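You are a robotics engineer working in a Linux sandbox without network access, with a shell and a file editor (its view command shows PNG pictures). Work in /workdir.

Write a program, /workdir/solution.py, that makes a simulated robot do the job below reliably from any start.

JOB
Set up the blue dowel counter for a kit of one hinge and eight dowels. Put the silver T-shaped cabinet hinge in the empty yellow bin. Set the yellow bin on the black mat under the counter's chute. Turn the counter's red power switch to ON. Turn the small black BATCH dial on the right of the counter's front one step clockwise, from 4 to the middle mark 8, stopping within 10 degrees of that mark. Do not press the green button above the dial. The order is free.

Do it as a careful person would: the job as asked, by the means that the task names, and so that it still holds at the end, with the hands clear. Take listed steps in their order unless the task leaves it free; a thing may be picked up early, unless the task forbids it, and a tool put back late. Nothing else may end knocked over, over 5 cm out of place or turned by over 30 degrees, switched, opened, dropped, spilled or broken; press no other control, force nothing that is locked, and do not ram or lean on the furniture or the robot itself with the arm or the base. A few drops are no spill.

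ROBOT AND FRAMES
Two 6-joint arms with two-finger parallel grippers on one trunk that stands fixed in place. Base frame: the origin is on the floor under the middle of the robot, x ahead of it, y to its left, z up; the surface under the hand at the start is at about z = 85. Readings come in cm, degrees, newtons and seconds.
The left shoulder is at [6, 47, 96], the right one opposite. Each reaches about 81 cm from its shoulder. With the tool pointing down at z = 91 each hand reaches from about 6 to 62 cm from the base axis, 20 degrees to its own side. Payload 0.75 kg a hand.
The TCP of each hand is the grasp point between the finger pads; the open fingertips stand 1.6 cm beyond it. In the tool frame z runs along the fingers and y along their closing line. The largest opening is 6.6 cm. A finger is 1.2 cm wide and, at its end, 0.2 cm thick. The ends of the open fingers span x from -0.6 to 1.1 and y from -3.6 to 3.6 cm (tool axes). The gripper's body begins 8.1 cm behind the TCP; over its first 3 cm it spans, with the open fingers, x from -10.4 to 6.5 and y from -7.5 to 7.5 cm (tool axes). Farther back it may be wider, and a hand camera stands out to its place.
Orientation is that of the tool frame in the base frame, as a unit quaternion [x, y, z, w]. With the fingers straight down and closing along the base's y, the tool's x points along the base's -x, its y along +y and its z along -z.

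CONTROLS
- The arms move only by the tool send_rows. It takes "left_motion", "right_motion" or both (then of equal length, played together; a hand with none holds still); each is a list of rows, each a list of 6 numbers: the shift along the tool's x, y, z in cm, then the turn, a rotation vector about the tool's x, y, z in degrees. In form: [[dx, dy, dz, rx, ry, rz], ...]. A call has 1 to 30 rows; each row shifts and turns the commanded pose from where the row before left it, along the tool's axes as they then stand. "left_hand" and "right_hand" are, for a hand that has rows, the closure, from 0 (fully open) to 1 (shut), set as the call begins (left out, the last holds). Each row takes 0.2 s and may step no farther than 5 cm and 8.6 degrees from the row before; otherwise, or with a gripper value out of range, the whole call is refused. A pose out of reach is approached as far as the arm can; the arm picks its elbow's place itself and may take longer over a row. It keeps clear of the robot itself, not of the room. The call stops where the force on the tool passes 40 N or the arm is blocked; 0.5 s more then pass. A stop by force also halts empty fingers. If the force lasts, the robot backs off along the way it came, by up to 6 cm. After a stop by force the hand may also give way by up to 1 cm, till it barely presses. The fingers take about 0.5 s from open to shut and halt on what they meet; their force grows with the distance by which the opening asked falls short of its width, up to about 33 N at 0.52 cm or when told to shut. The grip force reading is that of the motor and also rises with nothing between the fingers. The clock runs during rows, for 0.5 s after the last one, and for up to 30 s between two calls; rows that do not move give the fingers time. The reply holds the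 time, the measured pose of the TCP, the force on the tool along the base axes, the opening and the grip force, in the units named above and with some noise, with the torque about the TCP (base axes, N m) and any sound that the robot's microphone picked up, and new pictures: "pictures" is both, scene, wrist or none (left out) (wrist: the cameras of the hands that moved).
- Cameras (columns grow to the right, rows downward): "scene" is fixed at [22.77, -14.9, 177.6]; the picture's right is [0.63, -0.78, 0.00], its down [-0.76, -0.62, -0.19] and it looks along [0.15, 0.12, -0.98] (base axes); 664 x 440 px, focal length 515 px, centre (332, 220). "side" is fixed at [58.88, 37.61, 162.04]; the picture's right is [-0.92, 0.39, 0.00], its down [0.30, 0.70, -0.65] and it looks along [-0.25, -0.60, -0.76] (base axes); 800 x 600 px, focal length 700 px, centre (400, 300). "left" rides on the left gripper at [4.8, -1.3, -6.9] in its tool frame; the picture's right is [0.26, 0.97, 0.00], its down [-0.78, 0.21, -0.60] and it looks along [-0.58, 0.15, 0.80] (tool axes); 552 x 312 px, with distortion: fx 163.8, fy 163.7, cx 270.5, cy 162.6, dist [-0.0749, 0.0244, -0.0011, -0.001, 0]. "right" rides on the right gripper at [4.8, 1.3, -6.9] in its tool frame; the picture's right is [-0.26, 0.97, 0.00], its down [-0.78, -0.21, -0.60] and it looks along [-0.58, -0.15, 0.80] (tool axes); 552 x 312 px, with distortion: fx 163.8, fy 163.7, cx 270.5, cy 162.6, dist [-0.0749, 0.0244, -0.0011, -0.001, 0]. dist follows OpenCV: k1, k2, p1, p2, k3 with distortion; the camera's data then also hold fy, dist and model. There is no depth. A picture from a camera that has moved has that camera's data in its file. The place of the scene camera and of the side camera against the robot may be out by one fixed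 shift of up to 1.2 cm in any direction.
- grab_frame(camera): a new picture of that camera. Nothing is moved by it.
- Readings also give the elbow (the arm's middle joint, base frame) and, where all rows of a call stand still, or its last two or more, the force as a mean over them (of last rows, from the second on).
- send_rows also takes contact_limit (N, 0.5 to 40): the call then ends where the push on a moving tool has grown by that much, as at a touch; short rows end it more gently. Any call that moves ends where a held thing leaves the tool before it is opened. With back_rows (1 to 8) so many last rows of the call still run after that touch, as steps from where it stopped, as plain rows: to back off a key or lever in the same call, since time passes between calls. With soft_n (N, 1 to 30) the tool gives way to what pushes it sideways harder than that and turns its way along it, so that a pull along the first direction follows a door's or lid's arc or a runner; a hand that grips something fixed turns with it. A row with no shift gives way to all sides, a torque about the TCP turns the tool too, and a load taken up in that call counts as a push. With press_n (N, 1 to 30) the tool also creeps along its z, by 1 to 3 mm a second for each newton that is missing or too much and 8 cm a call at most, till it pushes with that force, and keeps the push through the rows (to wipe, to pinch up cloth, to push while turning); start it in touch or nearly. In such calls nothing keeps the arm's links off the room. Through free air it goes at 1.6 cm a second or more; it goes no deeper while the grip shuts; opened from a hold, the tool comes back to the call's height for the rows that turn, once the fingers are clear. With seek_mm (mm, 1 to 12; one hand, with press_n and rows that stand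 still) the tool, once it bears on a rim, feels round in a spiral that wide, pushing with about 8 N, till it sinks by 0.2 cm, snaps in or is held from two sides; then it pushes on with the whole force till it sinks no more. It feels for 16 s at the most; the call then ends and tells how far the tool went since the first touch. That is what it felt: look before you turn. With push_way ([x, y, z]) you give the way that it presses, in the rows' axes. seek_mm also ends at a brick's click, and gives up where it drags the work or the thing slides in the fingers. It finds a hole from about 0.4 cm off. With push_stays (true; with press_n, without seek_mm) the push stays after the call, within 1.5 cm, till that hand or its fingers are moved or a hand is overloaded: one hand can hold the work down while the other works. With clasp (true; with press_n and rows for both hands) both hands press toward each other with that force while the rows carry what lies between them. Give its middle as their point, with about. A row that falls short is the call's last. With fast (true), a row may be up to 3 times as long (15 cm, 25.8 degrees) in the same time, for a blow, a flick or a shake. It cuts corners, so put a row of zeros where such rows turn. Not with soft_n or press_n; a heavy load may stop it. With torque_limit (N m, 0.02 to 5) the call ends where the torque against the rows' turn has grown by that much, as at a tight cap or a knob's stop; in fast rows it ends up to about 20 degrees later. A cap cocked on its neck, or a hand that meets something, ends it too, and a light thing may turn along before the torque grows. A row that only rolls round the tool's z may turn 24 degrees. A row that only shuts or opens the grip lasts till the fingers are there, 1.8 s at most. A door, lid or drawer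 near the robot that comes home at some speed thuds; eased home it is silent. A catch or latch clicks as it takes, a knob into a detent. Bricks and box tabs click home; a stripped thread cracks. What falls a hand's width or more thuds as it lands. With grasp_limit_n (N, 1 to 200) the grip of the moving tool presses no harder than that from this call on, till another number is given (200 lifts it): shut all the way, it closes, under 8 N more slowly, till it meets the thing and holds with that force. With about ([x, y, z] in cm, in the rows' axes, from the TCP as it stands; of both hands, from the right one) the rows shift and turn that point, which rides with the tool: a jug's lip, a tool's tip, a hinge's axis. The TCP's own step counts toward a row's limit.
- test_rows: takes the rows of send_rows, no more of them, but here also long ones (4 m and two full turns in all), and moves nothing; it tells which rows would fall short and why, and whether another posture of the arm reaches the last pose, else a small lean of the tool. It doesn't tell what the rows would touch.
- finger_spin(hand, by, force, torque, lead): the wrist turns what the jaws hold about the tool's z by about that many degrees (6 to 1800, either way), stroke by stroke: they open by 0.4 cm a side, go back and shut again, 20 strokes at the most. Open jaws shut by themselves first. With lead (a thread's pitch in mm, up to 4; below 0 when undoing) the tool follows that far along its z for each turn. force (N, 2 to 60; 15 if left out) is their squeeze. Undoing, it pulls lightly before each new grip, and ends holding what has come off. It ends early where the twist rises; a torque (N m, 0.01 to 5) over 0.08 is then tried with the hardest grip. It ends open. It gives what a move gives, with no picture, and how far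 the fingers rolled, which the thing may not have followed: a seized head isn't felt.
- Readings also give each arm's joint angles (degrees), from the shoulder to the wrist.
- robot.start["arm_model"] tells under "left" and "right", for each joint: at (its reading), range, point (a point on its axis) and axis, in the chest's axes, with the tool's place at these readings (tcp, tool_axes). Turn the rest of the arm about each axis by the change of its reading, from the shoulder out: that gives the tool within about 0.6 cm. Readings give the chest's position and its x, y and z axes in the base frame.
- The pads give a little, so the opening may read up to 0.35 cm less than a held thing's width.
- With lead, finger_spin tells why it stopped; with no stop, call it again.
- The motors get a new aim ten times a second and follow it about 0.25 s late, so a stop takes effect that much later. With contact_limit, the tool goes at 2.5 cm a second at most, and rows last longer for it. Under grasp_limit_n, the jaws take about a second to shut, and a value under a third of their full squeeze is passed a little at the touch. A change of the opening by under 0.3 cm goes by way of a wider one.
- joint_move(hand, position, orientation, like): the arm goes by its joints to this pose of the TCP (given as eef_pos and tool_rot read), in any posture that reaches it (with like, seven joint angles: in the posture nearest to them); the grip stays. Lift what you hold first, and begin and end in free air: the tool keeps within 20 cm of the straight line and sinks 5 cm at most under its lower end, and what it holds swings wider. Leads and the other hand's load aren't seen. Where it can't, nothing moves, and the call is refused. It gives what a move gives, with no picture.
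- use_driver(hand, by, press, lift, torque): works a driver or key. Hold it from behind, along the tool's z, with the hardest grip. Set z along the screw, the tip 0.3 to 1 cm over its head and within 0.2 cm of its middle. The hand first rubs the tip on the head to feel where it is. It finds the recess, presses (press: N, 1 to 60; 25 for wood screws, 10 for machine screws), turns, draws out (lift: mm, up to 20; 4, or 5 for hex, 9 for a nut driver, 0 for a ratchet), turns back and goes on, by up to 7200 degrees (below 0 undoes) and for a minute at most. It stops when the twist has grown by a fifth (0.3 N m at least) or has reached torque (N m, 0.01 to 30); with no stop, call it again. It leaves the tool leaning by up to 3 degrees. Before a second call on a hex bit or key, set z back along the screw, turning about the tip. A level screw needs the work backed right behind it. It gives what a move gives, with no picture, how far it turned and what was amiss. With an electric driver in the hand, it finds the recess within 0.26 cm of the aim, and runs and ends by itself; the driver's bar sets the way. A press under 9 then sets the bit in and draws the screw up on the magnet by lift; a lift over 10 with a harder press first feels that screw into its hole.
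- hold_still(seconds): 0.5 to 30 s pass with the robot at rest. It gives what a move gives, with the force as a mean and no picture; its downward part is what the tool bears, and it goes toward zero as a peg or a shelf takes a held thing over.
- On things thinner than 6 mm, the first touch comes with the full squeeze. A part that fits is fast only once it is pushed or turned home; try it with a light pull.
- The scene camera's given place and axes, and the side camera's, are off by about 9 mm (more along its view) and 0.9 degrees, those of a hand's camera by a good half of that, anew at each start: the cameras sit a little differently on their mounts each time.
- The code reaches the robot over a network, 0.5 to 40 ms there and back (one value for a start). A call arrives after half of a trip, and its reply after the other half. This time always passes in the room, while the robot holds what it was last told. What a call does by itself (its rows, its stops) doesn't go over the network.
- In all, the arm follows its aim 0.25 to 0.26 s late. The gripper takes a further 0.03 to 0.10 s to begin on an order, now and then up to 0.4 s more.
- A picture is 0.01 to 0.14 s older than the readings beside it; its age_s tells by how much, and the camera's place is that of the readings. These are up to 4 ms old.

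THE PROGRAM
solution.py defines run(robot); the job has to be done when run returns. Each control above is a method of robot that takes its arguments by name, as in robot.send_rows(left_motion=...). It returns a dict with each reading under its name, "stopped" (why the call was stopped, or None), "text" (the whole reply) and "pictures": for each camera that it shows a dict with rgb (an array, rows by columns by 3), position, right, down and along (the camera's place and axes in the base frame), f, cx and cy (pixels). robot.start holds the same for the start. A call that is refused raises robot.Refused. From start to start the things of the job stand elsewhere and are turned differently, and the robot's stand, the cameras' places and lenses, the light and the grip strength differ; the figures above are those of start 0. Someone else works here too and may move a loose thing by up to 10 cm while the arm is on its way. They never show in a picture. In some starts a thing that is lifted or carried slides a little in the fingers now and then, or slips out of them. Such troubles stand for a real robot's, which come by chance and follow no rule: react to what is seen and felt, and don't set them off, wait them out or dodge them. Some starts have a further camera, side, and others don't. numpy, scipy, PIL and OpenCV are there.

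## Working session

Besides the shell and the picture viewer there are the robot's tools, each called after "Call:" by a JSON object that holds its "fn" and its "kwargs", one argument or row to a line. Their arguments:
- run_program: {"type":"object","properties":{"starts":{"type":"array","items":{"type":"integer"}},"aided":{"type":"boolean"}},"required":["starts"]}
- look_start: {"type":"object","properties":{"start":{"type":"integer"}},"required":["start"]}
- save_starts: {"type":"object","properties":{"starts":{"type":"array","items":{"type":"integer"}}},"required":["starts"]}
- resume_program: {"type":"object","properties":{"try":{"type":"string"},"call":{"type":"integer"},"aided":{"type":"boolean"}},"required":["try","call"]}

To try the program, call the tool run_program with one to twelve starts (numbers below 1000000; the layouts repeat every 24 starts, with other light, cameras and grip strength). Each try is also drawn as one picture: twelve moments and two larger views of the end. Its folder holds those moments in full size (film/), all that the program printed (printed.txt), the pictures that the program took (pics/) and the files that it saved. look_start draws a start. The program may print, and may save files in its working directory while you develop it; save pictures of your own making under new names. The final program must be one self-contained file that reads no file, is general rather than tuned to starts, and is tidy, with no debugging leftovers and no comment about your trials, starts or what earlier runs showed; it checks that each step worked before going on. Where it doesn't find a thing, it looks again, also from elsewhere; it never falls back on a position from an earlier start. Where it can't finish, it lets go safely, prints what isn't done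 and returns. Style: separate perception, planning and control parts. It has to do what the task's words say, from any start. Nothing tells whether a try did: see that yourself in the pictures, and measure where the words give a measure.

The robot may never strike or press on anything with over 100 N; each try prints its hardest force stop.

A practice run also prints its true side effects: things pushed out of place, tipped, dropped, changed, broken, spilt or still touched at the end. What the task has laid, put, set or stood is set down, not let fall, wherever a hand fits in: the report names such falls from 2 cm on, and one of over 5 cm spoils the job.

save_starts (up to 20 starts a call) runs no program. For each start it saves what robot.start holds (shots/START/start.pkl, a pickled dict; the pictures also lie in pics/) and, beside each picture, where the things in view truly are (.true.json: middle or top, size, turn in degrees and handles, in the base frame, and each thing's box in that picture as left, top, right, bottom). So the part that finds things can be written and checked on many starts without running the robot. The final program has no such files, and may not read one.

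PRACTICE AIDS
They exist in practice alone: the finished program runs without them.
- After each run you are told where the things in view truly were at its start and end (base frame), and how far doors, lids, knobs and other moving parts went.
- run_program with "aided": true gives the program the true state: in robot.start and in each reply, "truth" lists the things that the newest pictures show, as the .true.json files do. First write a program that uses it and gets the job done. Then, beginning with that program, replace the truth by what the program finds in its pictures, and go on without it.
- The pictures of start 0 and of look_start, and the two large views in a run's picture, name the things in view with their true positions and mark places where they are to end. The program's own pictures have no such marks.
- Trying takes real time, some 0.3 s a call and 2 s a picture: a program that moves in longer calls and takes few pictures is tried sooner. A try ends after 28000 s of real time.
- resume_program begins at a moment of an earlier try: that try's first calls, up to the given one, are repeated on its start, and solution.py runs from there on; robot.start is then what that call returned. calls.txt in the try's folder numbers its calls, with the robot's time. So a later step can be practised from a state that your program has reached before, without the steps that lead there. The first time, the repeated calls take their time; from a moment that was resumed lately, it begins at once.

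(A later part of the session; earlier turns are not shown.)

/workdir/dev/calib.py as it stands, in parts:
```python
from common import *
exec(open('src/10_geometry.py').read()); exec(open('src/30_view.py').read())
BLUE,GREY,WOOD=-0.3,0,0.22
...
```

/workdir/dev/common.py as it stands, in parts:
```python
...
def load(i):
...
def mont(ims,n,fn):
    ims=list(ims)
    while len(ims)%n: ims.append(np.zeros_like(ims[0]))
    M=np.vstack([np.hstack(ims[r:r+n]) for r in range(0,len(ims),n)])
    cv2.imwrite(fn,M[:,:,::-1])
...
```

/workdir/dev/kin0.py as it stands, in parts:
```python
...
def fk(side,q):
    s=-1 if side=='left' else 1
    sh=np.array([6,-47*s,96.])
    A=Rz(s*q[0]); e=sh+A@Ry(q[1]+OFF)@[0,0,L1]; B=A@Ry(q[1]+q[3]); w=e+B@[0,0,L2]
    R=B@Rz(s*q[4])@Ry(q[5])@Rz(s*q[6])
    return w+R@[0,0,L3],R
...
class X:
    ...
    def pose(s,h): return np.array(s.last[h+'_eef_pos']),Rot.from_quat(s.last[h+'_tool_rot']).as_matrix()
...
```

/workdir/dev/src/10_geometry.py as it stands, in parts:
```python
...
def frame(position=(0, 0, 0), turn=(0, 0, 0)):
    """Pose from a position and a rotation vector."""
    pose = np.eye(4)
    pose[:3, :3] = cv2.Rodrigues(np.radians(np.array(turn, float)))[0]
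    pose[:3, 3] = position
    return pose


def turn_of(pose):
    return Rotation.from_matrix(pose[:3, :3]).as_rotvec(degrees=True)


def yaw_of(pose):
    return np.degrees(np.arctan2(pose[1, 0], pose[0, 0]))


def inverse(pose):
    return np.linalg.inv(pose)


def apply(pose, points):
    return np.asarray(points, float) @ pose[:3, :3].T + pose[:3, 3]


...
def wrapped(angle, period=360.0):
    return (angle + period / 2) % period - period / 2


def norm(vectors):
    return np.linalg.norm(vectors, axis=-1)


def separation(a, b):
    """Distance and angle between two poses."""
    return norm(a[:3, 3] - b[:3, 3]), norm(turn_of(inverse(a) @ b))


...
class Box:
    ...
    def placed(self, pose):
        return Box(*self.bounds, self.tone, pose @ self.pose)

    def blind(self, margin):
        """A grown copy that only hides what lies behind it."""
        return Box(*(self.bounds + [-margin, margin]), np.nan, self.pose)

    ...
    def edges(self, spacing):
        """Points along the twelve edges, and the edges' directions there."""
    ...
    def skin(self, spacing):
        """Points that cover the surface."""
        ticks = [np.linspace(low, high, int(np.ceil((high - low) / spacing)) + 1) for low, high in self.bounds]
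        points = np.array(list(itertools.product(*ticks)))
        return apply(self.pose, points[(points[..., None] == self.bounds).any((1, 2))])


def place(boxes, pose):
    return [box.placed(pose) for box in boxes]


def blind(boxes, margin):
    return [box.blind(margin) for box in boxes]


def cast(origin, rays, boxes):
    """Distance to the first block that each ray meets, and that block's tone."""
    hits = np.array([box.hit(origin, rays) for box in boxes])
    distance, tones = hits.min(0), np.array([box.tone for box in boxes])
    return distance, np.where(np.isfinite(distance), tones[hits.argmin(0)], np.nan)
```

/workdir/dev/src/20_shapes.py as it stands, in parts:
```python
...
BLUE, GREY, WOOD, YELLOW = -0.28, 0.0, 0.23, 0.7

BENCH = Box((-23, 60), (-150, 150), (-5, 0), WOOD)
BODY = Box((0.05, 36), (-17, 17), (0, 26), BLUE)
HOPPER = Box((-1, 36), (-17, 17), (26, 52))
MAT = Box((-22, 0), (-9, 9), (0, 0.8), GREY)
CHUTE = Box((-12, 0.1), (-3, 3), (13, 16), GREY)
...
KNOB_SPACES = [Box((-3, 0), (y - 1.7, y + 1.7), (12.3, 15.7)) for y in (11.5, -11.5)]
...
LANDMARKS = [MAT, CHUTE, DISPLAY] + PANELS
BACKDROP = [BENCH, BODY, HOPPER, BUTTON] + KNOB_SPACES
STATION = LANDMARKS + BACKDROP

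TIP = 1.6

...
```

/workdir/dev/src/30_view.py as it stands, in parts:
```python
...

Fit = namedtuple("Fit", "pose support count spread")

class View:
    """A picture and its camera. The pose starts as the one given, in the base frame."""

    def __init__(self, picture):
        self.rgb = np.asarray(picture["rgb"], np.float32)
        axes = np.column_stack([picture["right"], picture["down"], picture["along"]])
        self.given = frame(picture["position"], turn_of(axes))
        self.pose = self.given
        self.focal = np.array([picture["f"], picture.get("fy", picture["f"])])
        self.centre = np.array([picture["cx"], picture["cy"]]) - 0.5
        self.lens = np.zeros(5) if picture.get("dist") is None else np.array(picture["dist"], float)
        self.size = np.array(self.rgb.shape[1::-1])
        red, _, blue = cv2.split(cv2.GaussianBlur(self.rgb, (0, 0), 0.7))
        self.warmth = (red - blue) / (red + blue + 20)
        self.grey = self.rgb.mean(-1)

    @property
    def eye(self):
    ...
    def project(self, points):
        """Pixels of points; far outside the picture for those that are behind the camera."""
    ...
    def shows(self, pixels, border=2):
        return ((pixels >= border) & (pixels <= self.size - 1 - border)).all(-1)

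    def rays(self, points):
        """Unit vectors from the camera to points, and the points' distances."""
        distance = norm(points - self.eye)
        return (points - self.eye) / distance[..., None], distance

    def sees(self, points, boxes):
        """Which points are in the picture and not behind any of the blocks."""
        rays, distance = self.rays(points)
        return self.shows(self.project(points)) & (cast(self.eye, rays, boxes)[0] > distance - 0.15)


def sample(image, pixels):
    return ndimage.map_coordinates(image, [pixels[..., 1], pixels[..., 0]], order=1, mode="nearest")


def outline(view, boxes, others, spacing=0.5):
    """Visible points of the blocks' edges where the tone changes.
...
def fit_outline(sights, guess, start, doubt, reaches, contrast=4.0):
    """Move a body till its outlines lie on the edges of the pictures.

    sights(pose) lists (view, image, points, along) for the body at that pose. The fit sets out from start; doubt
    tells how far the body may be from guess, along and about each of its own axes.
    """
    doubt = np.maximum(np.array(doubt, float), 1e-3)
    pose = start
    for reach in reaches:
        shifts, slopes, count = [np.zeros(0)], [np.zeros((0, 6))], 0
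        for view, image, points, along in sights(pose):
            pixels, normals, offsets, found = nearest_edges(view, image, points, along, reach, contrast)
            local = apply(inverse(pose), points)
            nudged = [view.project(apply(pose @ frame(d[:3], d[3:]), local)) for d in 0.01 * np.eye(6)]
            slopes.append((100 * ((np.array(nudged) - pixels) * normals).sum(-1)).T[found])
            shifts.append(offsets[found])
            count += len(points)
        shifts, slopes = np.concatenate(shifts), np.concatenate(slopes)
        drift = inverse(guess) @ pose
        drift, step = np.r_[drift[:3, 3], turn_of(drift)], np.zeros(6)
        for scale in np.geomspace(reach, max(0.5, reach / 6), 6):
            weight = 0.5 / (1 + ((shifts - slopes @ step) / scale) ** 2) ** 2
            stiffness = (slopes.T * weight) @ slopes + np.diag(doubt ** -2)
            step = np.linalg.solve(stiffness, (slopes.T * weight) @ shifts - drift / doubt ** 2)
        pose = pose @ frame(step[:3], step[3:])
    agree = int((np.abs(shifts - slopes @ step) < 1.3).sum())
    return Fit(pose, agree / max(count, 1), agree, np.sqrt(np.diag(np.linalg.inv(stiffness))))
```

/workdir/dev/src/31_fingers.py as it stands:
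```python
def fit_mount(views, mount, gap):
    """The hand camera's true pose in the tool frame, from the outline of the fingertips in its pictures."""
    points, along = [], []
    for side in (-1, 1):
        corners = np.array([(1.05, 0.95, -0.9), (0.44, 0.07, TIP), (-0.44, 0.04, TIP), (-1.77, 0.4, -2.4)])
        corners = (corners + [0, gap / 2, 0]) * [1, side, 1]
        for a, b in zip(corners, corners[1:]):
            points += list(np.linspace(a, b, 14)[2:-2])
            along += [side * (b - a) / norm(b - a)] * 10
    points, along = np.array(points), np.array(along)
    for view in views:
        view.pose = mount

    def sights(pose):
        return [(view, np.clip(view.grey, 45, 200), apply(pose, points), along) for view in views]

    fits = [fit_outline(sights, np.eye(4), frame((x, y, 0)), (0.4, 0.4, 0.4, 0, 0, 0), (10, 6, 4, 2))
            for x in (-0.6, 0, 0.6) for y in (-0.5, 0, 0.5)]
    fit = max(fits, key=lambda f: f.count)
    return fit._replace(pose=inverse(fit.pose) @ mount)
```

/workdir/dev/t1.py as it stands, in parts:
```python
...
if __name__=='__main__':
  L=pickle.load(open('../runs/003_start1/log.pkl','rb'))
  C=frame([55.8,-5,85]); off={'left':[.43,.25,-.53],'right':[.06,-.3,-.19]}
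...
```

View /workdir/dev/m0.jpg

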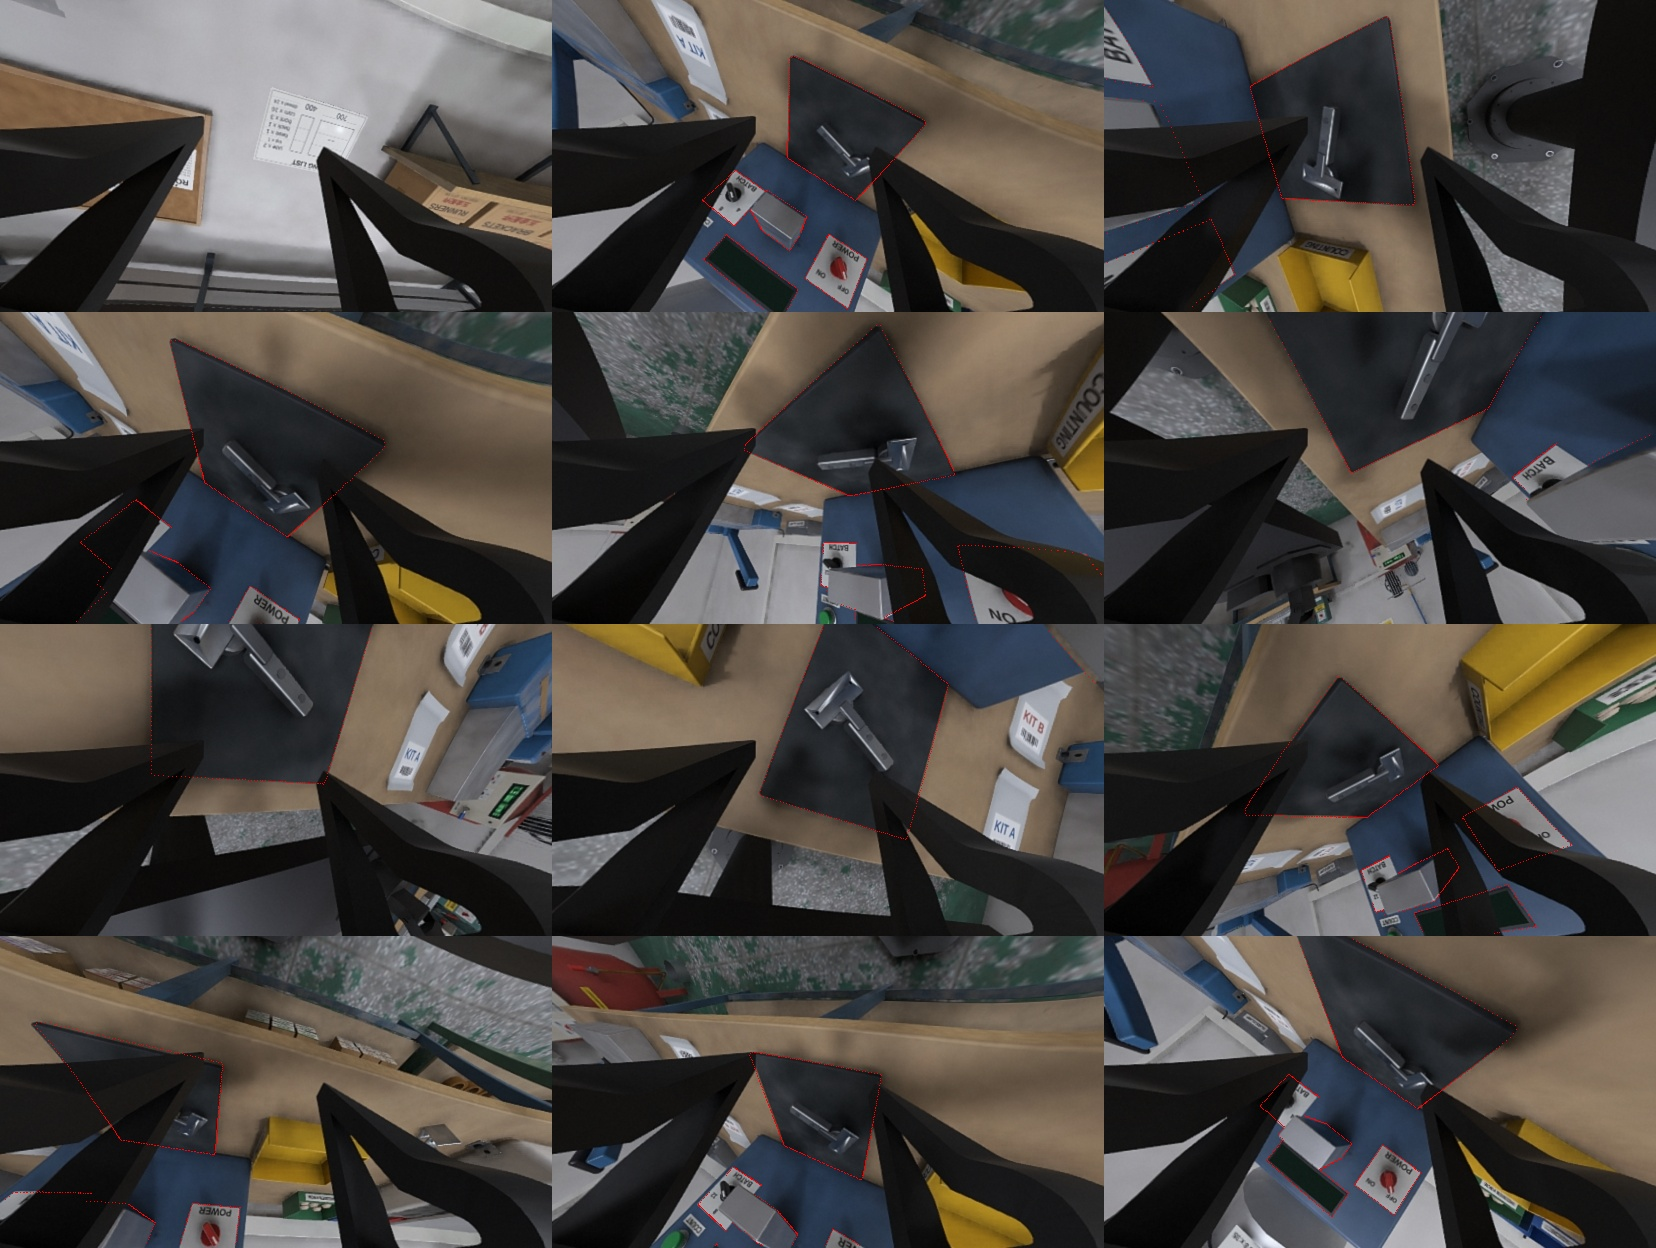

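```bash
cd /workdir/dev && cat > src/25_chain.py <<'E'
# ---------------------------------------------------------------- kinematics

def about_y(angle):
    c, s = np.cos(np.radians(angle)), np.sin(np.radians(angle))
    return np.array([[c, 0, s], [0, 1, 0], [-s, 0, c]])


def about_z(angle):
    c, s = np.cos(np.radians(angle)), np.sin(np.radians(angle))
    return np.array([[c, -s, 0], [s, c, 0], [0, 0, 1]])


class Chain:
    """One arm in the base frame. Its joints are waist, shoulder, elbow, forearm roll, wrist pitch and wrist roll."""

    MOVING = [0, 1, 3, 4, 5, 6]

    def __init__(self, model, chest):
        _, shoulder, elbow, _, wrist, _ = np.array(model["point"])[self.MOVING]
        self.shoulder = shoulder + chest
        self.sense = np.sign(model["axis"][0][2])
        self.upper, self.fore, self.hand = norm(np.diff([shoulder, elbow, wrist, model["tcp"]], axis=0))
        outward = about_z(self.sense * model["at"][0])[:, 0]
        self.crook = np.degrees(np.arctan2((elbow - shoulder) @ outward, (elbow - shoulder)[2])) - model["at"][1]
        self.low, self.high = np.array(model["range"])[self.MOVING].T

    def links(self, q):
        """A point on each joint's axis, the axes, and the tool's pose."""
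        waist = about_z(self.sense * q[0])
        fore = waist @ about_y(q[1] + q[2])
        wrist = fore @ about_z(self.sense * q[3]) @ about_y(q[4])
        elbow = self.shoulder + self.upper * (waist @ about_y(q[1] + self.crook))[:, 2]
        centre = elbow + self.fore * fore[:, 2]
        tool = np.eye(4)
        tool[:3, :3], tool[:3, 3] = wrist @ about_z(self.sense * q[5]), centre + self.hand * wrist[:, 2]
        axes = [self.sense * waist[:, 2], waist[:, 1], waist[:, 1],
                self.sense * fore[:, 2], wrist[:, 1], self.sense * wrist[:, 2]]
        return np.array([self.shoulder, self.shoulder, elbow, centre, centre, centre]), np.array(axes), tool

    def tool(self, q):
        return self.links(q)[2]

    def solve(self, tool, bend):
        """Joint angles for a tool pose, with the wrist pitched to the side of bend; None if it is too far."""
        x, y, z = tool[:3, 3] - self.hand * tool[:3, 2] - self.shoulder
        span = np.sqrt(x * x + y * y + z * z)
        if not 10 < span < self.upper + self.fore:
            return None
        heading, slope = np.degrees([np.arctan2(y, x), np.arctan2(np.hypot(x, y), z)])
        sides = np.array([self.upper, self.fore])
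        rise, fall = np.degrees(np.arccos((sides ** 2 + span ** 2 - sides[::-1] ** 2) / (2 * sides * span)))
        shoulder = slope - rise - self.crook
        m = (about_z(heading) @ about_y(slope + fall)).T @ tool[:3, :3]
        s = 1 if bend >= 0 else -1
        roll, pitch, spin = np.degrees([np.arctan2(s * m[1, 2], s * m[0, 2]),
                                        np.arctan2(s * np.hypot(m[0, 2], m[1, 2]), m[2, 2]),
                                        np.arctan2(s * m[2, 1], -s * m[2, 0])])
        return np.array([self.sense * heading, shoulder, slope + fall - shoulder,
                         self.sense * roll, pitch, self.sense * spin])

    def slack(self, q):
        """Degrees left before a joint limit, a straight elbow or a straight wrist."""
        return min((q - self.low).min(), (self.high - q).min(), q[2] - self.crook - 18, abs(q[4]) - 8)

    def burden(self, q):
        """The torque of the arm's own weight on each joint, in N m."""
        points, axes, tool = self.links(q)
        masses = [(2, 7.0, points[[1, 2]].mean(0)), (3, 9.0, points[[2, 3]].mean(0)),
                  (6, 6.5, apply(tool, (-0.7, 0, -11)))]
        torque = np.zeros(6)
        for carriers, weight, centre in masses:
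            lever = centre - points[:carriers]
            torque[:carriers] += weight / 100 * (lever[:, 0] * axes[:carriers, 1] - lever[:, 1] * axes[:carriers, 0])
        return torque


E
cat > t3.py <<'E'
from t1 import *
D=pickle.load(open('D.pkl','rb'))
for st,d in zip((3,4,12,16),D):
    s,T=load(st); ch=Chain(s['arm_model']['left'],s['chest position'])
    A=[];b=[];W=[];fk=[];TT=[]
    for q,t,tt,sup,cnt,spr in d[2:]:
        q=q[ch.MOVING]; P,ax,tl=ch.links(q); fk.append(np.r_[separation(tl,t),abs(ch.solve(t,1)-q).max()])
        J=np.vstack([np.radians(np.cross(ax,t[:3,3]-P)).T,ax.T]); tq=ch.burden(q); TT.append(tq)
        M=np.zeros((6,6)); M[:3,:3]=M[3:,3:]=t[:3,:3]
        A.append(np.hstack([J,J*np.tanh(tq/0.1),M])); b.append(np.r_[tt[:3,3]-t[:3,3],turn_of(tt@inverse(t))]); W.append(1/np.r_[[.1+spr[:3].max()/2]*3,[.2+spr[3:].max()]*3])
    if st==3: print(np.max(fk,0),ch.upper,ch.fore,ch.hand,ch.crook); print(np.round(TT,2)[[0,6,8,9,10]])
    A=np.vstack(A);b=np.concatenate(b);W=np.concatenate(W)
    for pr in ([2]*6+[1e-3]*12,[2]*6+[1e-3]*6+[.3]*3+[.5]*3,[2]*6+[1]*6+[.3]*3+[.5]*3):
        x=np.linalg.solve((A.T*W**2)@A+np.diag(np.array(pr)**-2.),(A.T*W**2)@b); r=(b-A@x).reshape(-1,6)
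        print(st,'off',x[:6].round(1),'play',x[6:12].round(1),'mount',x[12:].round(2),'rms',np.sqrt((r**2).mean(0)).round(2))
E
python3 t3.py
```

```text
[0.10801394 0.17152706 0.18976361] 30.58806630043815 29.999134987529228 19.98132628230669 11.227098196353378
[[ 0.    6.44  3.53  0.08  0.3   0.02]
 [ 0.    6.97  3.24  0.25  0.05 -0.  ]
 [ 0.    6.04  3.22  0.08  0.02 -0.  ]
 [ 0.    6.06  3.35 -0.13  0.22  0.02]
 [ 0.    6.23  3.19  0.25  0.04  0.02]]
3 off [ 2.5  0.   0.5 -3.6 -2.9  5.3] play [ 0.  0.  0.  0. -0. -0.] mount [ 0. -0.  0. -0.  0. -0.] rms [0.26 0.15 0.24 0.37 0.78 0.51]
3 off [ 2.3 -0.1  0.6 -3.7 -3.   4.9] play [ 0. -0.  0.  0. -0. -0.] mount [ 0.28 -0.07  0.14 -0.08  0.49 -0.3 ] rms [0.08 0.08 0.24 0.27 0.55 0.39]
3 off [ 2.4 -0.1  0.5 -3.9 -2.5  5. ] play [ 0.  -0.   0.1  0.2 -0.6 -0.5] mount [ 0.28 -0.06  0.14 -0.06  0.53 -0.31] rms [0.09 0.06 0.23 0.3  0.48 0.33]
4 off [ 1.2 -0.5  0.9 -1.8 -1.9  1.5] play [ 0. -0.  0.  0. -0. -0.] mount [ 0. -0.  0. -0. -0. -0.] rms [0.3  0.18 0.18 0.54 0.53 0.31]
4 off [ 1.  -0.5  0.6 -1.4 -1.9  1. ] play [ 0. -0.  0.  0. -0. -0.] mount [ 0.37 -0.02  0.07 -0.45 -0.1  -0.06] rms [0.1  0.07 0.14 0.34 0.45 0.24]
4 off [ 1.  -0.4  0.5 -1.4 -1.7  1. ] play [ 0.  -0.1  0.1  0.2 -0.1 -0.2] mount [ 0.36 -0.02  0.1  -0.42 -0.1  -0.06] rms [0.12 0.07 0.13 0.34 0.42 0.26]
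12 off [-0.8 -0.   0.5  1.4  0.7 -2.3] play [ 0. -0.  0.  0.  0.  0.] mount [ 0.  0.  0. -0.  0.  0.] rms [0.5  0.3  0.2  0.57 0.3  0.24]
12 off [-0.9 -0.   0.1  1.6  0.9 -2.5] play [ 0. -0.  0.  0.  0.  0.] mount [ 0.41  0.04  0.12 -0.08  0.13  0.16] rms [0.28 0.15 0.16 0.63 0.33 0.28]
12 off [-0.9 -0.   0.1  1.6  0.8 -2.5] play [ 0.  -0.   0.   0.1  0.2  0.2] mount [ 0.41  0.04  0.14 -0.08  0.11  0.16] rms [0.28 0.16 0.16 0.63 0.32 0.28]
16 off [ 0.2 -0.5  1.   0.3 -1.1 -0. ] play [ 0. -0.  0. -0.  0.  0.] mount [ 0.  0.  0.  0.  0. -0.] rms [0.3  0.22 0.16 0.67 0.4  0.44]
16 off [ 0.1 -0.6  0.8  0.3 -1.  -0. ] play [ 0. -0.  0.  0.  0.  0.] mount [0.3  0.03 0.2  0.2  0.16 0.  ] rms [0.14 0.13 0.12 0.72 0.45 0.42]
16 off [ 0.1 -0.5  0.6  0.3 -1.1 -0.1] play [ 0.  -0.1  0.2  0.1  0.1  0.1] mount [0.3  0.03 0.22 0.21 0.15 0.  ] rms [0.15 0.13 0.12 0.7  0.45 0.43]
```

```bash
cd /workdir/dev && python3 - <<'E'
import re
p='src/20_shapes.py'; s=open(p).read()
s=s[:s.index('TIP = 1.6')]+'''# The bin's frame lies under its middle, with x toward its low wall.
BIN_FLOOR = 0.3
BIN_BULK = Box((-8, 8), (-7, 7), (0, 5), YELLOW)
BIN_WALLS = [Box((-8, 8), (6.8, 7), (0, 5), YELLOW), Box((-8, 8), (-7, -6.8), (0, 5), YELLOW),
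             Box((-8, -7.8), (-7, 7), (0, 5), YELLOW), Box((7.8, 8), (-7, 7), (0, 3.3), YELLOW)]
BIN = BIN_WALLS + [Box((-8, 8), (-7, 7), (0, BIN_FLOOR), YELLOW)]

# The hinge's frame lies under the middle of its arm, with x toward the cup and its cross plate.
HINGE = [Box((-3.3, 3.6), (-0.85, 0.85), (0, 1.5)), Box((3.6, 4.8), (-1.3, 1.3), (0, 1.5)),
         Box((4.8, 7.1), (-3.1, 3.1), (0, 1.5))]
HINGE_MIDDLE = np.array([2.2, 0, 0])

# A knob's frame lies on the counter's front; the pointer is up when the knob's turn about x is zero.
KNOB_DEPTH, KNOB_RADIUS = 2.7, 1.4
BLADE = Box((-KNOB_DEPTH, -0.85), (-0.35, 0.35), (-1.5, 1.5))
POINTER = Box((-KNOB_DEPTH - 0.03, -KNOB_DEPTH), (-0.1, 0.1), (0.45, 1.45))

# The middle of the fingertips in the tool frame, and the widest opening.
TIPS = np.array([0.3, 0, 1.6])
FULL_GAP = 6.6


def finger_boxes(gap):
    """The tapering fingers in the tool frame."""
    tiers = [(0.8, 0.6, -1.1, 0), (1.3, 1.1, -2.5, -1.1), (2, 1.7, -4.4, -2.5), (3.1, 2.4, -9.7, -4.4)]
    return [Box((-half, half), sorted((side * gap / 2, side * (gap / 2 + thick))), (back, front), pose=frame(TIPS))
            for side in (-1, 1) for half, thick, back, front in tiers]


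def hand_boxes(side):
    """Rail, motor, bracket and camera of a gripper, in the tool frame."""
    camera = (-2.6, 0) if side == "left" else (0, 2.6)
    return [Box((-2.7, 3.2), (-7.5, 7.5), (-10.8, -8)), Box((-3, 3), (-3, 3), (-22, -10.8)),
            Box((-11.5, -5.2), (-2.7, 2.7), (-13.5, -9.5)), Box((-5.2, -3), (-1.5, 1.5), (-14, -11.5)),
            Box((3.2, 6.7), camera, (-9, -6.6))]


def level_under(point, bin_pose=None):
    """Height of what a thing stands on at this place: the bench, the mat or the floor of the bin."""
    if bin_pose is not None and inside(bin_pose, point):
        return bin_pose[2, 3] + BIN_FLOOR
    return MAT.bounds[2, 1] if MAT.distance(np.array([point[0], point[1], 0.4])) < 0 else 0.0


def inside(bin_pose, point):
    return BIN_BULK.distance(apply(inverse(bin_pose), [point[0], point[1], bin_pose[2, 3] + 2.5])) < 0


'''
open(p,'w').write(s)
p='src/31_fingers.py'; s=open(p).read()
s=s.replace("[(1.05, 0.95, -0.9), (0.44, 0.07, TIP), (-0.44, 0.04, TIP), (-1.77, 0.4, -2.4)]","[(1.05, 0.95, -2.5), (0.44, 0.07, 0), (-0.44, 0.04, 0), (-1.77, 0.4, -4)]").replace("* [1, side, 1]","* [1, side, 1] + TIPS")
open(p,'w').write(s)
p='src/30_view.py'; s=open(p).read()
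s=s.replace('"pose support count spread"','"pose support count covariance"').replace("np.sqrt(np.diag(np.linalg.inv(stiffness)))","np.linalg.inv(stiffness)")
s=s.replace("        self.grey = self.rgb.mean(-1)\n","        self.grey = self.rgb.mean(-1)\n        self.screens = []\n")
s=s.replace('''    """A picture and its camera. The pose starts as the one given, in the base frame."""''','''    """A picture, its camera's given and corrected pose, and the parts of the robot that screened it."""''')
open(p,'w').write(s)
E
cat > src/32_register.py <<'E'
def tone_marks(view):
    """Visible points of the counter and the bench before it, their tones, and weights that balance the tones."""
    front = np.array(list(itertools.product([0], np.arange(-16, 16.1, 1.3), np.arange(1.5, 26, 1.3))))
    bench = np.array(list(itertools.product(np.arange(-21, 0, 2), np.arange(-16, 17, 2), [0.8])))
    points = np.vstack([front, bench])
    tones = cast(view.eye, view.rays(points)[0], STATION + view.screens)[1]
    keep = np.isfinite(tones)
    _, kind, counts = np.unique((tones + (points[:, 0] < 0))[keep], return_inverse=True, return_counts=True)
    return points[keep], tones[keep], 1 / (counts[kind] + 30.0)


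def tone_match(view, points, tones, weights):
    """How well the picture has the expected tones at the points, from -1 to 1."""
    pixels = view.project(points)
    match = np.clip(2 - np.abs(sample(view.warmth, pixels) - tones) / 0.07, -1, 1)
    return (match * view.shows(pixels)) @ weights / (weights.sum() + 1e-9)


def register(view, doubt, swing):
    """Correct the view's pose by the counter's landmarks; swing is how far off its aim may be."""
    guess = view.pose
    points, tones, weights = tone_marks(view)
    aims = np.linspace(-swing, swing, 13)
    turns = np.array(list(itertools.product(aims, aims, aims[2::4])))
    moved = np.array([apply(guess @ frame(turn=turn) @ inverse(guess), points) for turn in turns])
    turn = turns[(tone_match(view, moved, tones, weights) - 0.002 * norm(turns)).argmax()]
    image = view.rgb[..., 0] - view.rgb[..., 2]

    # The body that is fitted is the room, as seen from a camera that stays at the guess.
    def sights(pose):
        motion = pose @ inverse(guess)
        view.pose = inverse(motion) @ guess
        points, along = outline(view, LANDMARKS, BACKDROP + view.screens)
        view.pose = guess
        return [(view, image, apply(motion, points), along @ motion[:3, :3].T)]

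    fits = [fit_outline(sights, guess, start, doubt, (12, 9, 6, 4, 3, 2))
            for start in (guess, guess @ frame(turn=turn))]
    fit = max(fits, key=lambda f: f.count)
    view.pose = guess @ inverse(fit.pose) @ guess
    return fit


def find_counter(view, robot_parts):
    """Register a fixed camera. Gives the base's pose in the counter's frame, or None if the counter isn't seen."""
    stands = [frame((x, y, BENCH_HEIGHT), (0, 0, yaw))
              for x in np.arange(40, 85, 1.5) for y in np.arange(-45, 45, 1.5) for yaw in (0, -12, 12)]
    stand = stands[len(stands) // 2]
    for _ in range(2):
        view.pose, view.screens = inverse(stand) @ view.given, []
        points, tones, weights = tone_marks(view)
        view.pose = view.given
        match = np.concatenate([tone_match(view, np.array([apply(s, points) for s in stands[k:k + 500]]),
                                           tones, weights) for k in range(0, len(stands), 500)])
        stand = stands[match.argmax()]
        stands = [stand @ frame((x, y, 0), (0, 0, yaw))
                  for x in np.arange(-4, 4.1, 0.8) for y in np.arange(-4, 4.1, 0.8) for yaw in range(-12, 13, 3)]
    view.pose, view.screens = inverse(stand) @ view.given, place(robot_parts, inverse(stand))
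    fit = register(view, (4, 4, 2, 0.8, 0.8, 2), 1)
    base = view.pose @ inverse(view.given)
    if fit.support < 0.55 or fit.count < 90 or base[2, 2] < np.cos(np.radians(3)):
        return None
    origin = apply(inverse(base), (0, 0, 0))
    return inverse(frame((origin[0], origin[1], BENCH_HEIGHT), (0, 0, -yaw_of(base))))


E
sed -i 's/^BENCH = Box/BENCH_HEIGHT = 85.0\nBENCH = Box/' src/20_shapes.py
cat > src/34_things.py <<'E'
CELL = 0.2
GRID = np.stack(np.meshgrid(np.arange(-34, 26, CELL), np.arange(-36, 60, CELL), indexing="ij"), -1)


def grid_points(height, stride=1):
    places = GRID[stride // 2::stride, stride // 2::stride]
    heights = np.broadcast_to(height, GRID.shape[:2])[stride // 2::stride, stride // 2::stride]
    return np.dstack([places, heights])


def spread_out(coarse):
    return cv2.resize(coarse.astype(np.float32), GRID.shape[1::-1], interpolation=cv2.INTER_LINEAR)


def top_view(views, evidence, heights, screens):
    """Map of the bench, from -1 to 1, of where the views show a thing at all of these heights; 0 where unseen."""
    total, weights = np.zeros(GRID.shape[:2], np.float32), np.zeros(GRID.shape[:2], np.float32)
    for view in views:
        image = evidence(view)
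        value = np.min([sample(image, view.project(grid_points(h))) for h in heights], 0)
        coarse = [grid_points(h, 4) for h in heights]
        seen = np.all([view.sees(c.reshape(-1, 3), screens + view.screens) for c in coarse], 0)
        detail = np.clip(view.focal[0] / norm(coarse[0] - view.eye) / 4, 1, 3) ** 2
        weight = spread_out(seen.reshape(detail.shape) * detail)
        total += weight * value
        weights += weight
    return total / np.maximum(weights, 1)


def match_shape(chart, shape, rim, yaws, bias):
    """Where a footprint best fits a map: filled, with an empty rim around it. Gives its pose and a score up to 1."""
    half = int((max(np.abs(box.bounds[:2]).max() for box in shape) * 1.4 + rim) / CELL)
    ticks = np.arange(-half, half + 1) * CELL
    patch = np.stack(np.meshgrid(ticks, ticks, [0.7], indexing="ij"), -1)[:, :, 0]

    def best_at(yaw):
        distance = np.min([box.distance(patch @ about_z(yaw)) for box in shape], 0)
        filled = np.clip(0.5 - distance / CELL, 0, 1)
        around = np.clip(0.5 + (rim - distance) / CELL, 0, 1) - filled
        kernel = (filled / filled.sum() - around / around.sum()) / 2
        score = cv2.filter2D(chart, -1, kernel.astype(np.float32), borderType=cv2.BORDER_CONSTANT) + bias
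        cell = np.unravel_index(score.argmax(), score.shape)
        return float(score[cell]), yaw, cell

    _, rough, _ = max(map(best_at, yaws))
    score, yaw, cell = max(map(best_at, rough + np.arange(-4.5, 5, 1.5)))
    return frame((*GRID[cell], 0), (0, 0, yaw)), score


def yellowness(view):
    red, green, _ = cv2.split(view.rgb)
    return np.where((green > 0.5 * red) & (green < red), np.clip((view.warmth - 0.46) / 0.08, -1, 1), -1)


def find_bin(views, lift=None):
    """The bin's pose, or None. It is taken to stand on the bench or the mat unless lift gives its height."""
    chart = top_view(views, yellowness, np.array([1.0, 4.3]) + (lift or 0), STATION)
    pose, score = match_shape(chart, [BIN_BULK], 1.5, range(0, 180, 6), 0)
    if score < 0.3:
        return None
    pose[2, 3] = level_under(pose[:3, 3]) if lift is None else lift
    images = [view.rgb[..., 0] - 1.7 * view.rgb[..., 2] for view in views]

    def sights(at):
        return [(view, image, *outline(view, place(BIN, at), STATION + view.screens))
                for view, image in zip(views, images)]

    guesses = [pose @ frame(turn=(0, 0, yaw)) for yaw in (0, 90, 180, 270)]
    fit = max((fit_outline(sights, g, g, (1.5, 1.5, 0, 0, 0, 6), (9, 6, 4, 2), 6) for g in guesses),
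              key=lambda f: f.count)
    return fit.pose if fit.count > 25 else pose


def metal_evidence(view):
    """Bare metal is less warm than wood or yellow plastic, and lighter than the mat."""
    def level(image, points, default):
        seen = view.sees(points, STATION + view.screens)
        return np.median(sample(image, view.project(points[seen]))) if seen.sum() > 20 else default

    mat = MAT.skin(1.0)
    mat = mat[mat[:, 2] > 0]
    dark = level(view.grey, mat, 0.35 * np.median(view.grey))
    light = np.log((cv2.GaussianBlur(view.grey, (0, 0), 0.6) + 5) / (dark + 5))
    return np.clip(np.minimum((light - 0.27) / 0.12, (0.15 - view.warmth) / 0.04), -1, 1)


def find_hinge(views, bin_pose, near):
    """The hinge's pose on the mat, on the bench or in the bin, and how sure that is. Places nearby are preferred."""
    flat = grid_points(0.4)
    screens = STATION + ([] if bin_pose is None else [BIN_BULK.placed(bin_pose)])
    chart = top_view(views, metal_evidence, [np.clip(2.3 - 0.2 * MAT.distance(flat), 1.1, 1.9)], screens)
    if bin_pose is not None:
        within = BIN_BULK.placed(bin_pose).distance(grid_points(bin_pose[2, 3] + 2.5)) < 0
        chart[within] = top_view(views, lambda view: np.clip((0.52 - view.warmth) / 0.08, -1, 1),
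                                 [bin_pose[2, 3] + BIN_FLOOR + 1.1], STATION + place(BIN, bin_pose))[within]
    bias = -0.015 * np.maximum(norm(GRID - near[:2]) - 15, 0) - 0.1 * np.maximum(BENCH.distance(flat) - 3, 0)
    pose, score = match_shape(chart, HINGE, 1.0, range(0, 360, 8), bias)
    pose[2, 3] = level_under(apply(pose, HINGE_MIDDLE), bin_pose)
    return pose, score


def find_clutter(views, known):
    """Map of the distance to whatever else lies on the bench."""
    def bare(view):
        return np.clip((view.warmth - 0.1) / 0.04, -1, 1)

    chart = top_view(views, bare, [0.5], blind([BODY, HOPPER, CHUTE, MAT] + KNOB_SPACES + known, 1.0))
    taken = ndimage.binary_opening((chart < -0.3) & (GRID[..., 0] > BENCH.bounds[0, 0]), iterations=2)
    return ndimage.distance_transform_edt(~taken) * CELL if taken.any() else np.full(taken.shape, 99.0)


E
cat > t4.py <<'E'
from t1 import *
import sys,time
def tool(s,h): return frame(s[h+'_eef_pos'],Rotation.from_quat(s[h+'_tool_rot']).as_rotvec(degrees=True))
def limb(a,b,r):
    z=(b-a)/norm(b-a); ax=np.cross([0,0,1],z); ang=np.degrees(np.arctan2(norm(ax),z[2]))
    return Box((-r,r),(-r,r),(-r,norm(b-a)+r),pose=frame(a,ax/norm(ax)*ang))
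def parts(s):
    o=[]
    for h in('left','right'):
        ch=Chain(s['arm_model'][h],s['chest position']); P,_,t=ch.links(np.array(s[h+'_joint angles'])[ch.MOVING])
        o+=blind(place(hand_boxes(h)+finger_boxes(6.6),t),1)+[limb(P[1],P[2],5),limb(P[2],P[3],5)]
    return o
if __name__=='__main__':
  for i in range(int(sys.argv[1]),40,2):
    s,T=load(i); m=T['dowel counter mat']['top']; C=frame([m[0]+11,m[1],85]); t0=time.time()
    V=[];out=f'{i}'
    for c in('scene','side'):
        v=View(s['pictures'][c]); B=find_counter(v,parts(s))
        if B is None: out+=f' {c} NONE'; continue
        V.append(v); out+=f' {c[:2]} {(B@C)[:2,3].round(1)} {yaw_of(B):.1f}'
    for vs in (V[:1],V):
        b=find_bin(vs); tb=T['counting bin']; th=T['cup hinge']
        out+=' | bin '+('NONE' if b is None else f"{((C@b)[:2,3]-tb['centre'][:2]).round(1)} {wrapped(yaw_of(b)-tb['yaw']+90):.0f}")
        h,sc=find_hinge(vs,b,np.array([-11,0,0]))
        out+=f" h {((C@h)[:2,3]-th['centre'][:2]).round(1)} {wrapped(yaw_of(h)-th['yaw']+180):.0f} {sc:.2f}"
    print(out,f'{time.time()-t0:.0f}s',flush=True)
E
export OMP_NUM_THREADS=1 OPENBLAS_NUM_THREADS=1; (python3 t4.py 0 > o0.txt 2>&1 &  python3 t4.py 1 > o1.txt 2>&1; wait); sort -n o0.txt o1.txt
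```

```text
0 sc [-0.  -0.1] 0.4 si [0.2 0.3] -0.4 | bin [0.1 0.1] 0 h [ 0.2 -0.1] -1 0.67 | bin [0.1 0.4] 1 h [ 0.  -0.1] 1 0.74 4s
1 sc [-0.  -1.5] -1.0 si [-0.4 -0.6] 0.2 | bin [ 0. -0.] 180 h [0.1 0. ] 0 0.48 | bin [-0.  -0.1] 179 h [ 0.1 -0.2] -0 0.82 4s
2 sc [1.2 0.8] -0.1 si [ 0.3 -0.2] 0.8 | bin [-0.2  0.4] 180 h [7.4 3.6] 70 0.22 | bin [-0.2  0.5] -0 h [0.  0.2] 1 0.54 4s
3 sc [0.8 0.1] -0.2 si [-0.   1.2] -0.5 | bin [ 0.1 -0. ] 0 h [-0.1  0. ] 0 0.82 | bin [0.2 0.3] -180 h [-0.1 -0.2] 0 0.82 4s
4 sc [-2.  -0.6] -0.5 si [0.6 1. ] 1.0 | bin [ 0.8 -0.8] -90 h [-0.4 -0.2] 0 0.72 | bin [-0.3  0.5] 0 h [-0.2 -0.2] 0 0.72 4s
5 sc [-2.1 -1. ] -0.1 si [-0.   1.2] -0.0 | bin [-0.   0.1] 1 h [-0.3 -0.2] -1 0.67 | bin [-0.1  0.6] -1 h [-0.1  0. ] 0 0.70 4s
6 sc [-1.1  0.1] 0.4 si [-0.7  1.3] -0.5 | bin [0.2 0.2] -180 h [-0.3 -0.1] 0 0.65 | bin [0.  0.5] 179 h [-0.3 -0.1] 0 0.71 4s
7 sc [-2.  -0.1] 0.1 side NONE | bin [-0.5  0.3] 1 h [-0.4  0. ] 0 0.83 | bin [-0.5  0.3] 1 h [-0.4  0. ] 0 0.83 3s
8 sc [ 0.  -0.7] 0.3 side NONE | bin [-0.2 -0.1] 180 h [-0.2 -2.6] 21 0.19 | bin [-0.2 -0.1] 180 h [-0.2 -2.6] 21 0.19 3s
9 sc [0.3 1.8] -0.2 si [-0.5  1.1] 0.1 | bin [-0.1  0.5] -0 h [-7.4 11.7] -16 0.27 | bin [-0.1  0.2] -0 h [ 0.  -0.5] -2 0.68 4s
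10 sc [-2.2  0.5] -0.3 si [-1.   2.1] -0.2 | bin [-0.1  0.5] 179 h [0.1 0.1] 0 0.79 | bin [-0.1  0.4] 180 h [ 0.1 -0.1] -2 0.79 4s
11 sc [ 0.6 -2. ] -0.4 si [-1.  -0.7] -0.2 | bin [-0.  -0.2] -179 h [0.1 0. ] -1 0.56 | bin [-0.1  0.2] 0 h [0.1 0.2] 1 0.78 4s
12 sc [0.  1.1] 0.0 si [1.1 0.7] -0.1 | bin [-0.3  0.1] -0 h [2.3 1.1] 4 0.22 | bin [0.  0.6] 0 h [0.1 0.1] -0 0.76 4s
13 sc [2.1 1.3] 0.2 si [-0.5 -0.2] 0.1 | bin [-0.3  0.4] -179 h [14.7 18.5] 68 0.21 | bin [-0.2  0.4] -180 h [-0.3 -0.1] 0 0.64 4s
14 sc [ 1.1 -0.5] -1.5 side NONE | bin [0.8 0.3] -1 h [ 0.  -0.1] 0 0.77 | bin [0.8 0.3] -1 h [ 0.  -0.1] 0 0.77 3s
15 sc [-0.4  1. ] 0.7 si [-0.5  1.3] 0.1 | bin [ 0.2 -0.1] -180 h [ 0.1 -0.2] -1 0.66 | bin [0.5 0.3] -180 h [ 0.1 -0.4] -1 0.61 4s
16 sc [0.6 1.4] 0.4 si [ 0.4 -0.6] 0.1 | bin [-0.2  0.2] 0 h [-0.4 -0.1] -1 0.69 | bin [-0.1  0.2] 1 h [-0.2 -0.3] 1 0.72 4s
17 sc [-0.  -0.4] -0.4 si [-1.3 -1.1] -0.3 | bin NONE h [0. 0.] 0 0.66 | bin [0.1 0.8] 0 h [0.  0.2] 0 0.72 3s
18 sc [0.7 0.1] 0.2 si [ 0.2 -2.3] 0.3 | bin [-0.1  0. ] -2 h [-0.2  0. ] 0 0.76 | bin [-1.4 -0.4] -91 h [-0.2  0. ] 0 0.77 4s
19 sc [ 1.1 -0.4] 0.1 si [ 1.  -0.2] -0.6 | bin [-0.1  0.1] 0 h [0. 0.] 0 0.79 | bin [-0.   0.1] 0 h [0.2 0.2] 0 0.75 4s
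20 sc [-0.2 -2.3] -0.2 si [ 1.3 -0.5] -0.3 | bin [0.2 0.8] 179 h [-0.3 -0.1] 2 0.57 | bin [-0.8  1.5] -90 h [-0.3  0.3] 0 0.69 4s
21 sc [-0.4 -1. ] 0.0 si [-0.9 -2.2] -0.2 | bin [-0.2 -0.1] 0 h [ 0.1 -0.2] 0 0.65 | bin [-1.   1.2] 91 h [-0.1 -0.2] -2 0.75 4s
22 sc [ 0.2 -0.4] -0.7 side NONE | bin [0.2 0.1] -0 h [-0.1 -0.4] -1 0.65 | bin [0.2 0.1] -0 h [-0.1 -0.4] -1 0.65 4s
23 sc [0.8 2.2] -0.2 si [-0.3  1.4] 0.5 | bin [-0.4  0.2] -0 h [-0.3 -0.2] -0 0.62 | bin [-0.1  0.3] -0 h [-0.1  0.4] 1 0.63 4s
24 sc [-0.3  0.5] -0.3 si [0.3 1.6] -0.8 | bin [-0.1 -0.1] 1 h [ 1.4 -1.7] 4 0.27 | bin [0.4 0.3] -1 h [ 0.  -0.3] -1 0.70 4s
25 sc [0.8 1.5] 0.4 si [ 1.3 -1.3] 0.0 | bin [0.1 0. ] -180 h [ 0.1 -0.2] 0 0.81 | bin [0.3 0.4] 179 h [ 0.1 -0.2] 0 0.82 4s
26 sc [0.  0.1] 0.0 si [0.2 0.2] -0.1 | bin NONE h [-0.2  0.2] -0 0.31 | bin [0.  0.5] 179 h [-0.2  0.2] -0 0.61 4s
27 sc [0.7 0.9] -0.3 si [-0.   1.1] 0.8 | bin [-0.1  0.6] -179 h [-0.3 -0.2] 0 0.57 | bin [-0.1  0.6] -179 h [-0.1 -0.2] 0 0.82 5s
28 sc [0.5 0.4] -0.3 si [0.6 1.1] 0.4 | bin NONE h [-0.4  0. ] -2 0.68 | bin [-0.5  0.3] 1 h [-0.2 -0.2] 0 0.71 4s
29 sc [-2.5  1.6] -0.2 si [-1.5  0.5] -0.5 | bin [0.2 0.1] -0 h [-0.1  0.2] -1 0.64 | bin [-0.2  0.3] -0 h [-0.1 -0.2] 0 0.71 4s
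30 sc [2.2 0.3] 0.7 si [0.7 0.4] 0.4 | bin [-0.2  0.1] -0 h [-0.3  0.1] 0 0.55 | bin [-0.1  0.4] 180 h [-0.3 -0.1] 0 0.70 4s
31 sc [ 0.7 -1.4] 0.8 si [-0.2  0.2] -0.2 | bin [-0.1  0.6] 0 h [19.2 10.2] 118 0.22 | bin [0.1 0.3] 0 h [-0.2  0.2] 0 0.60 4s
32 sc [ 0.1 -0.8] 0.3 side NONE | bin [-0.   0.2] 0 h [-0.2  0. ] 0 0.64 | bin [-0.   0.2] 0 h [-0.2  0. ] 0 0.64 3s
33 sc [-0.1 -1.5] -0.4 si [ 0.2 -0.8] -0.7 | bin NONE h [-0.2 -0.1] 1 0.73 | bin [0.2 0.2] -1 h [-0.2 -0.3] -0 0.70 4s
34 sc [-0.2 -0.9] -0.5 si [1.3 0.1] -0.0 | bin NONE h [ 0.1 -0.1] -2 0.59 | bin [-0.3  0.4] -180 h [ 0.1 -0.1] 0 0.69 4s
35 sc [1.2 0.1] 0.0 si [0.3 1.1] 0.2 | bin NONE h [-0.1  0. ] 1 0.59 | bin [0.6 0.1] 180 h [0.1 0.2] 1 0.75 4s
36 sc [-1.5 -1.6] -0.4 si [-0.   0.1] 0.1 | bin NONE h [0.1 0.1] -1 0.62 | bin [-0.2 -0. ] 1 h [0.1 0.5] 1 0.53 4s
37 sc [ 0.1 -0.4] -0.4 si [ 0.6 -0.8] -0.5 | bin [-0.   0.1] -0 h [-0.3 -0.3] 2 0.60 | bin [0.  0.1] -0 h [-0.3 -0.1] 0 0.67 4s
38 sc [0.3 0.3] 0.4 side NONE | bin [-0.1  0.2] 180 h [ 0.6 -0.9] 0 0.39 | bin [-0.1  0.2] 180 h [ 0.6 -0.9] 0 0.39 3s
39 sc [ 0.3 -0.5] 0.3 si [0.5 1.4] 0.2 | bin [-0.   0.2] -179 h [18.1 15. ] -74 0.22 | bin [0.1 0.1] -179 h [ 0.1 -0.6] -1 0.51 4s
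```

```bash
cd /workdir/dev && cat > t5.py <<'E'
from t4 import *
def zoom(v,X,r,S,sets):
    c=v.project(np.array(X,float)); h=r*v.focal[0]/norm(np.array(X)-v.eye); sc=S/2/h; off=c+.5-h
    im=cv2.warpAffine((255*(v.rgb/255)**.8).astype(np.uint8),np.array([[1/sc,0,off[0]-.5+.5/sc],[0,1/sc,off[1]-.5+.5/sc]]),(S,S),flags=cv2.INTER_CUBIC|cv2.WARP_INVERSE_MAP)
    for b,col in sets:
        for x in b:
            p,_=x.edges(r/40); px=(v.project(p)+.5-off)*sc
            for u in px[((px>=0)&(px<S)).all(1)].astype(int): im[u[1],u[0]]=col
    return im
if __name__=='__main__':
  ims=[]
  for i in (9,10,6,5):
    s,T=load(i); m=T['dowel counter mat']['top']; C=frame([m[0]+11,m[1],85])
    v=View(s['pictures']['side']); B=find_counter(v,parts(s)); b=find_bin([v]); tb=T['counting bin']
    b=b@frame(turn=(0,0,90*round(wrapped(tb['yaw']-90-yaw_of(b))/90)))
    ims.append(zoom(v,b[:3,3]+[0,0,2.5],11,400,[(place(BIN,b),(0,0,255))]))
  L=pickle.load(open('../runs/003_start1/log.pkl','rb')); C=frame([55.8,-5,85])
  for i,y,a in ((15,11.5,-45),(21,11.5,-45),(35,-11.5,-60),(41,-11.5,-60)):
    e=L[i];h=e['h']; v=View(e['reply']['pictures'][h]); v.pose=inverse(C)@v.given; v.screens=place(finger_boxes(6.6),inverse(C)@tool(e['last'],h))
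    f=register(v,(2,2,2,5,5,5),10); K=frame((0,y,14),(a,0,0))
    ims.append(zoom(v,[-1,y,14],3.2,400,[(place([BLADE,POINTER],K)+PANELS,(0,255,0))]))
  for i,y,a in ((1,11.5,-45),(1,-11.5,-60),(11,11.5,-45)):
    s,T=load(i); v=View(s['pictures']['side']); B=find_counter(v,parts(s)); K=frame((0,y,14),(a,0,0))
    ims.append(zoom(v,[-1,y,14],4,400,[(place([BLADE,POINTER],K)+PANELS,(0,255,0))]))
  ims.append(zoom(v,[-8,0,8],15,400,[(LANDMARKS,(0,255,0))]))
  mont(ims,4,'m1.png')
E
python3 t5.py
```

```text
(no output)
```

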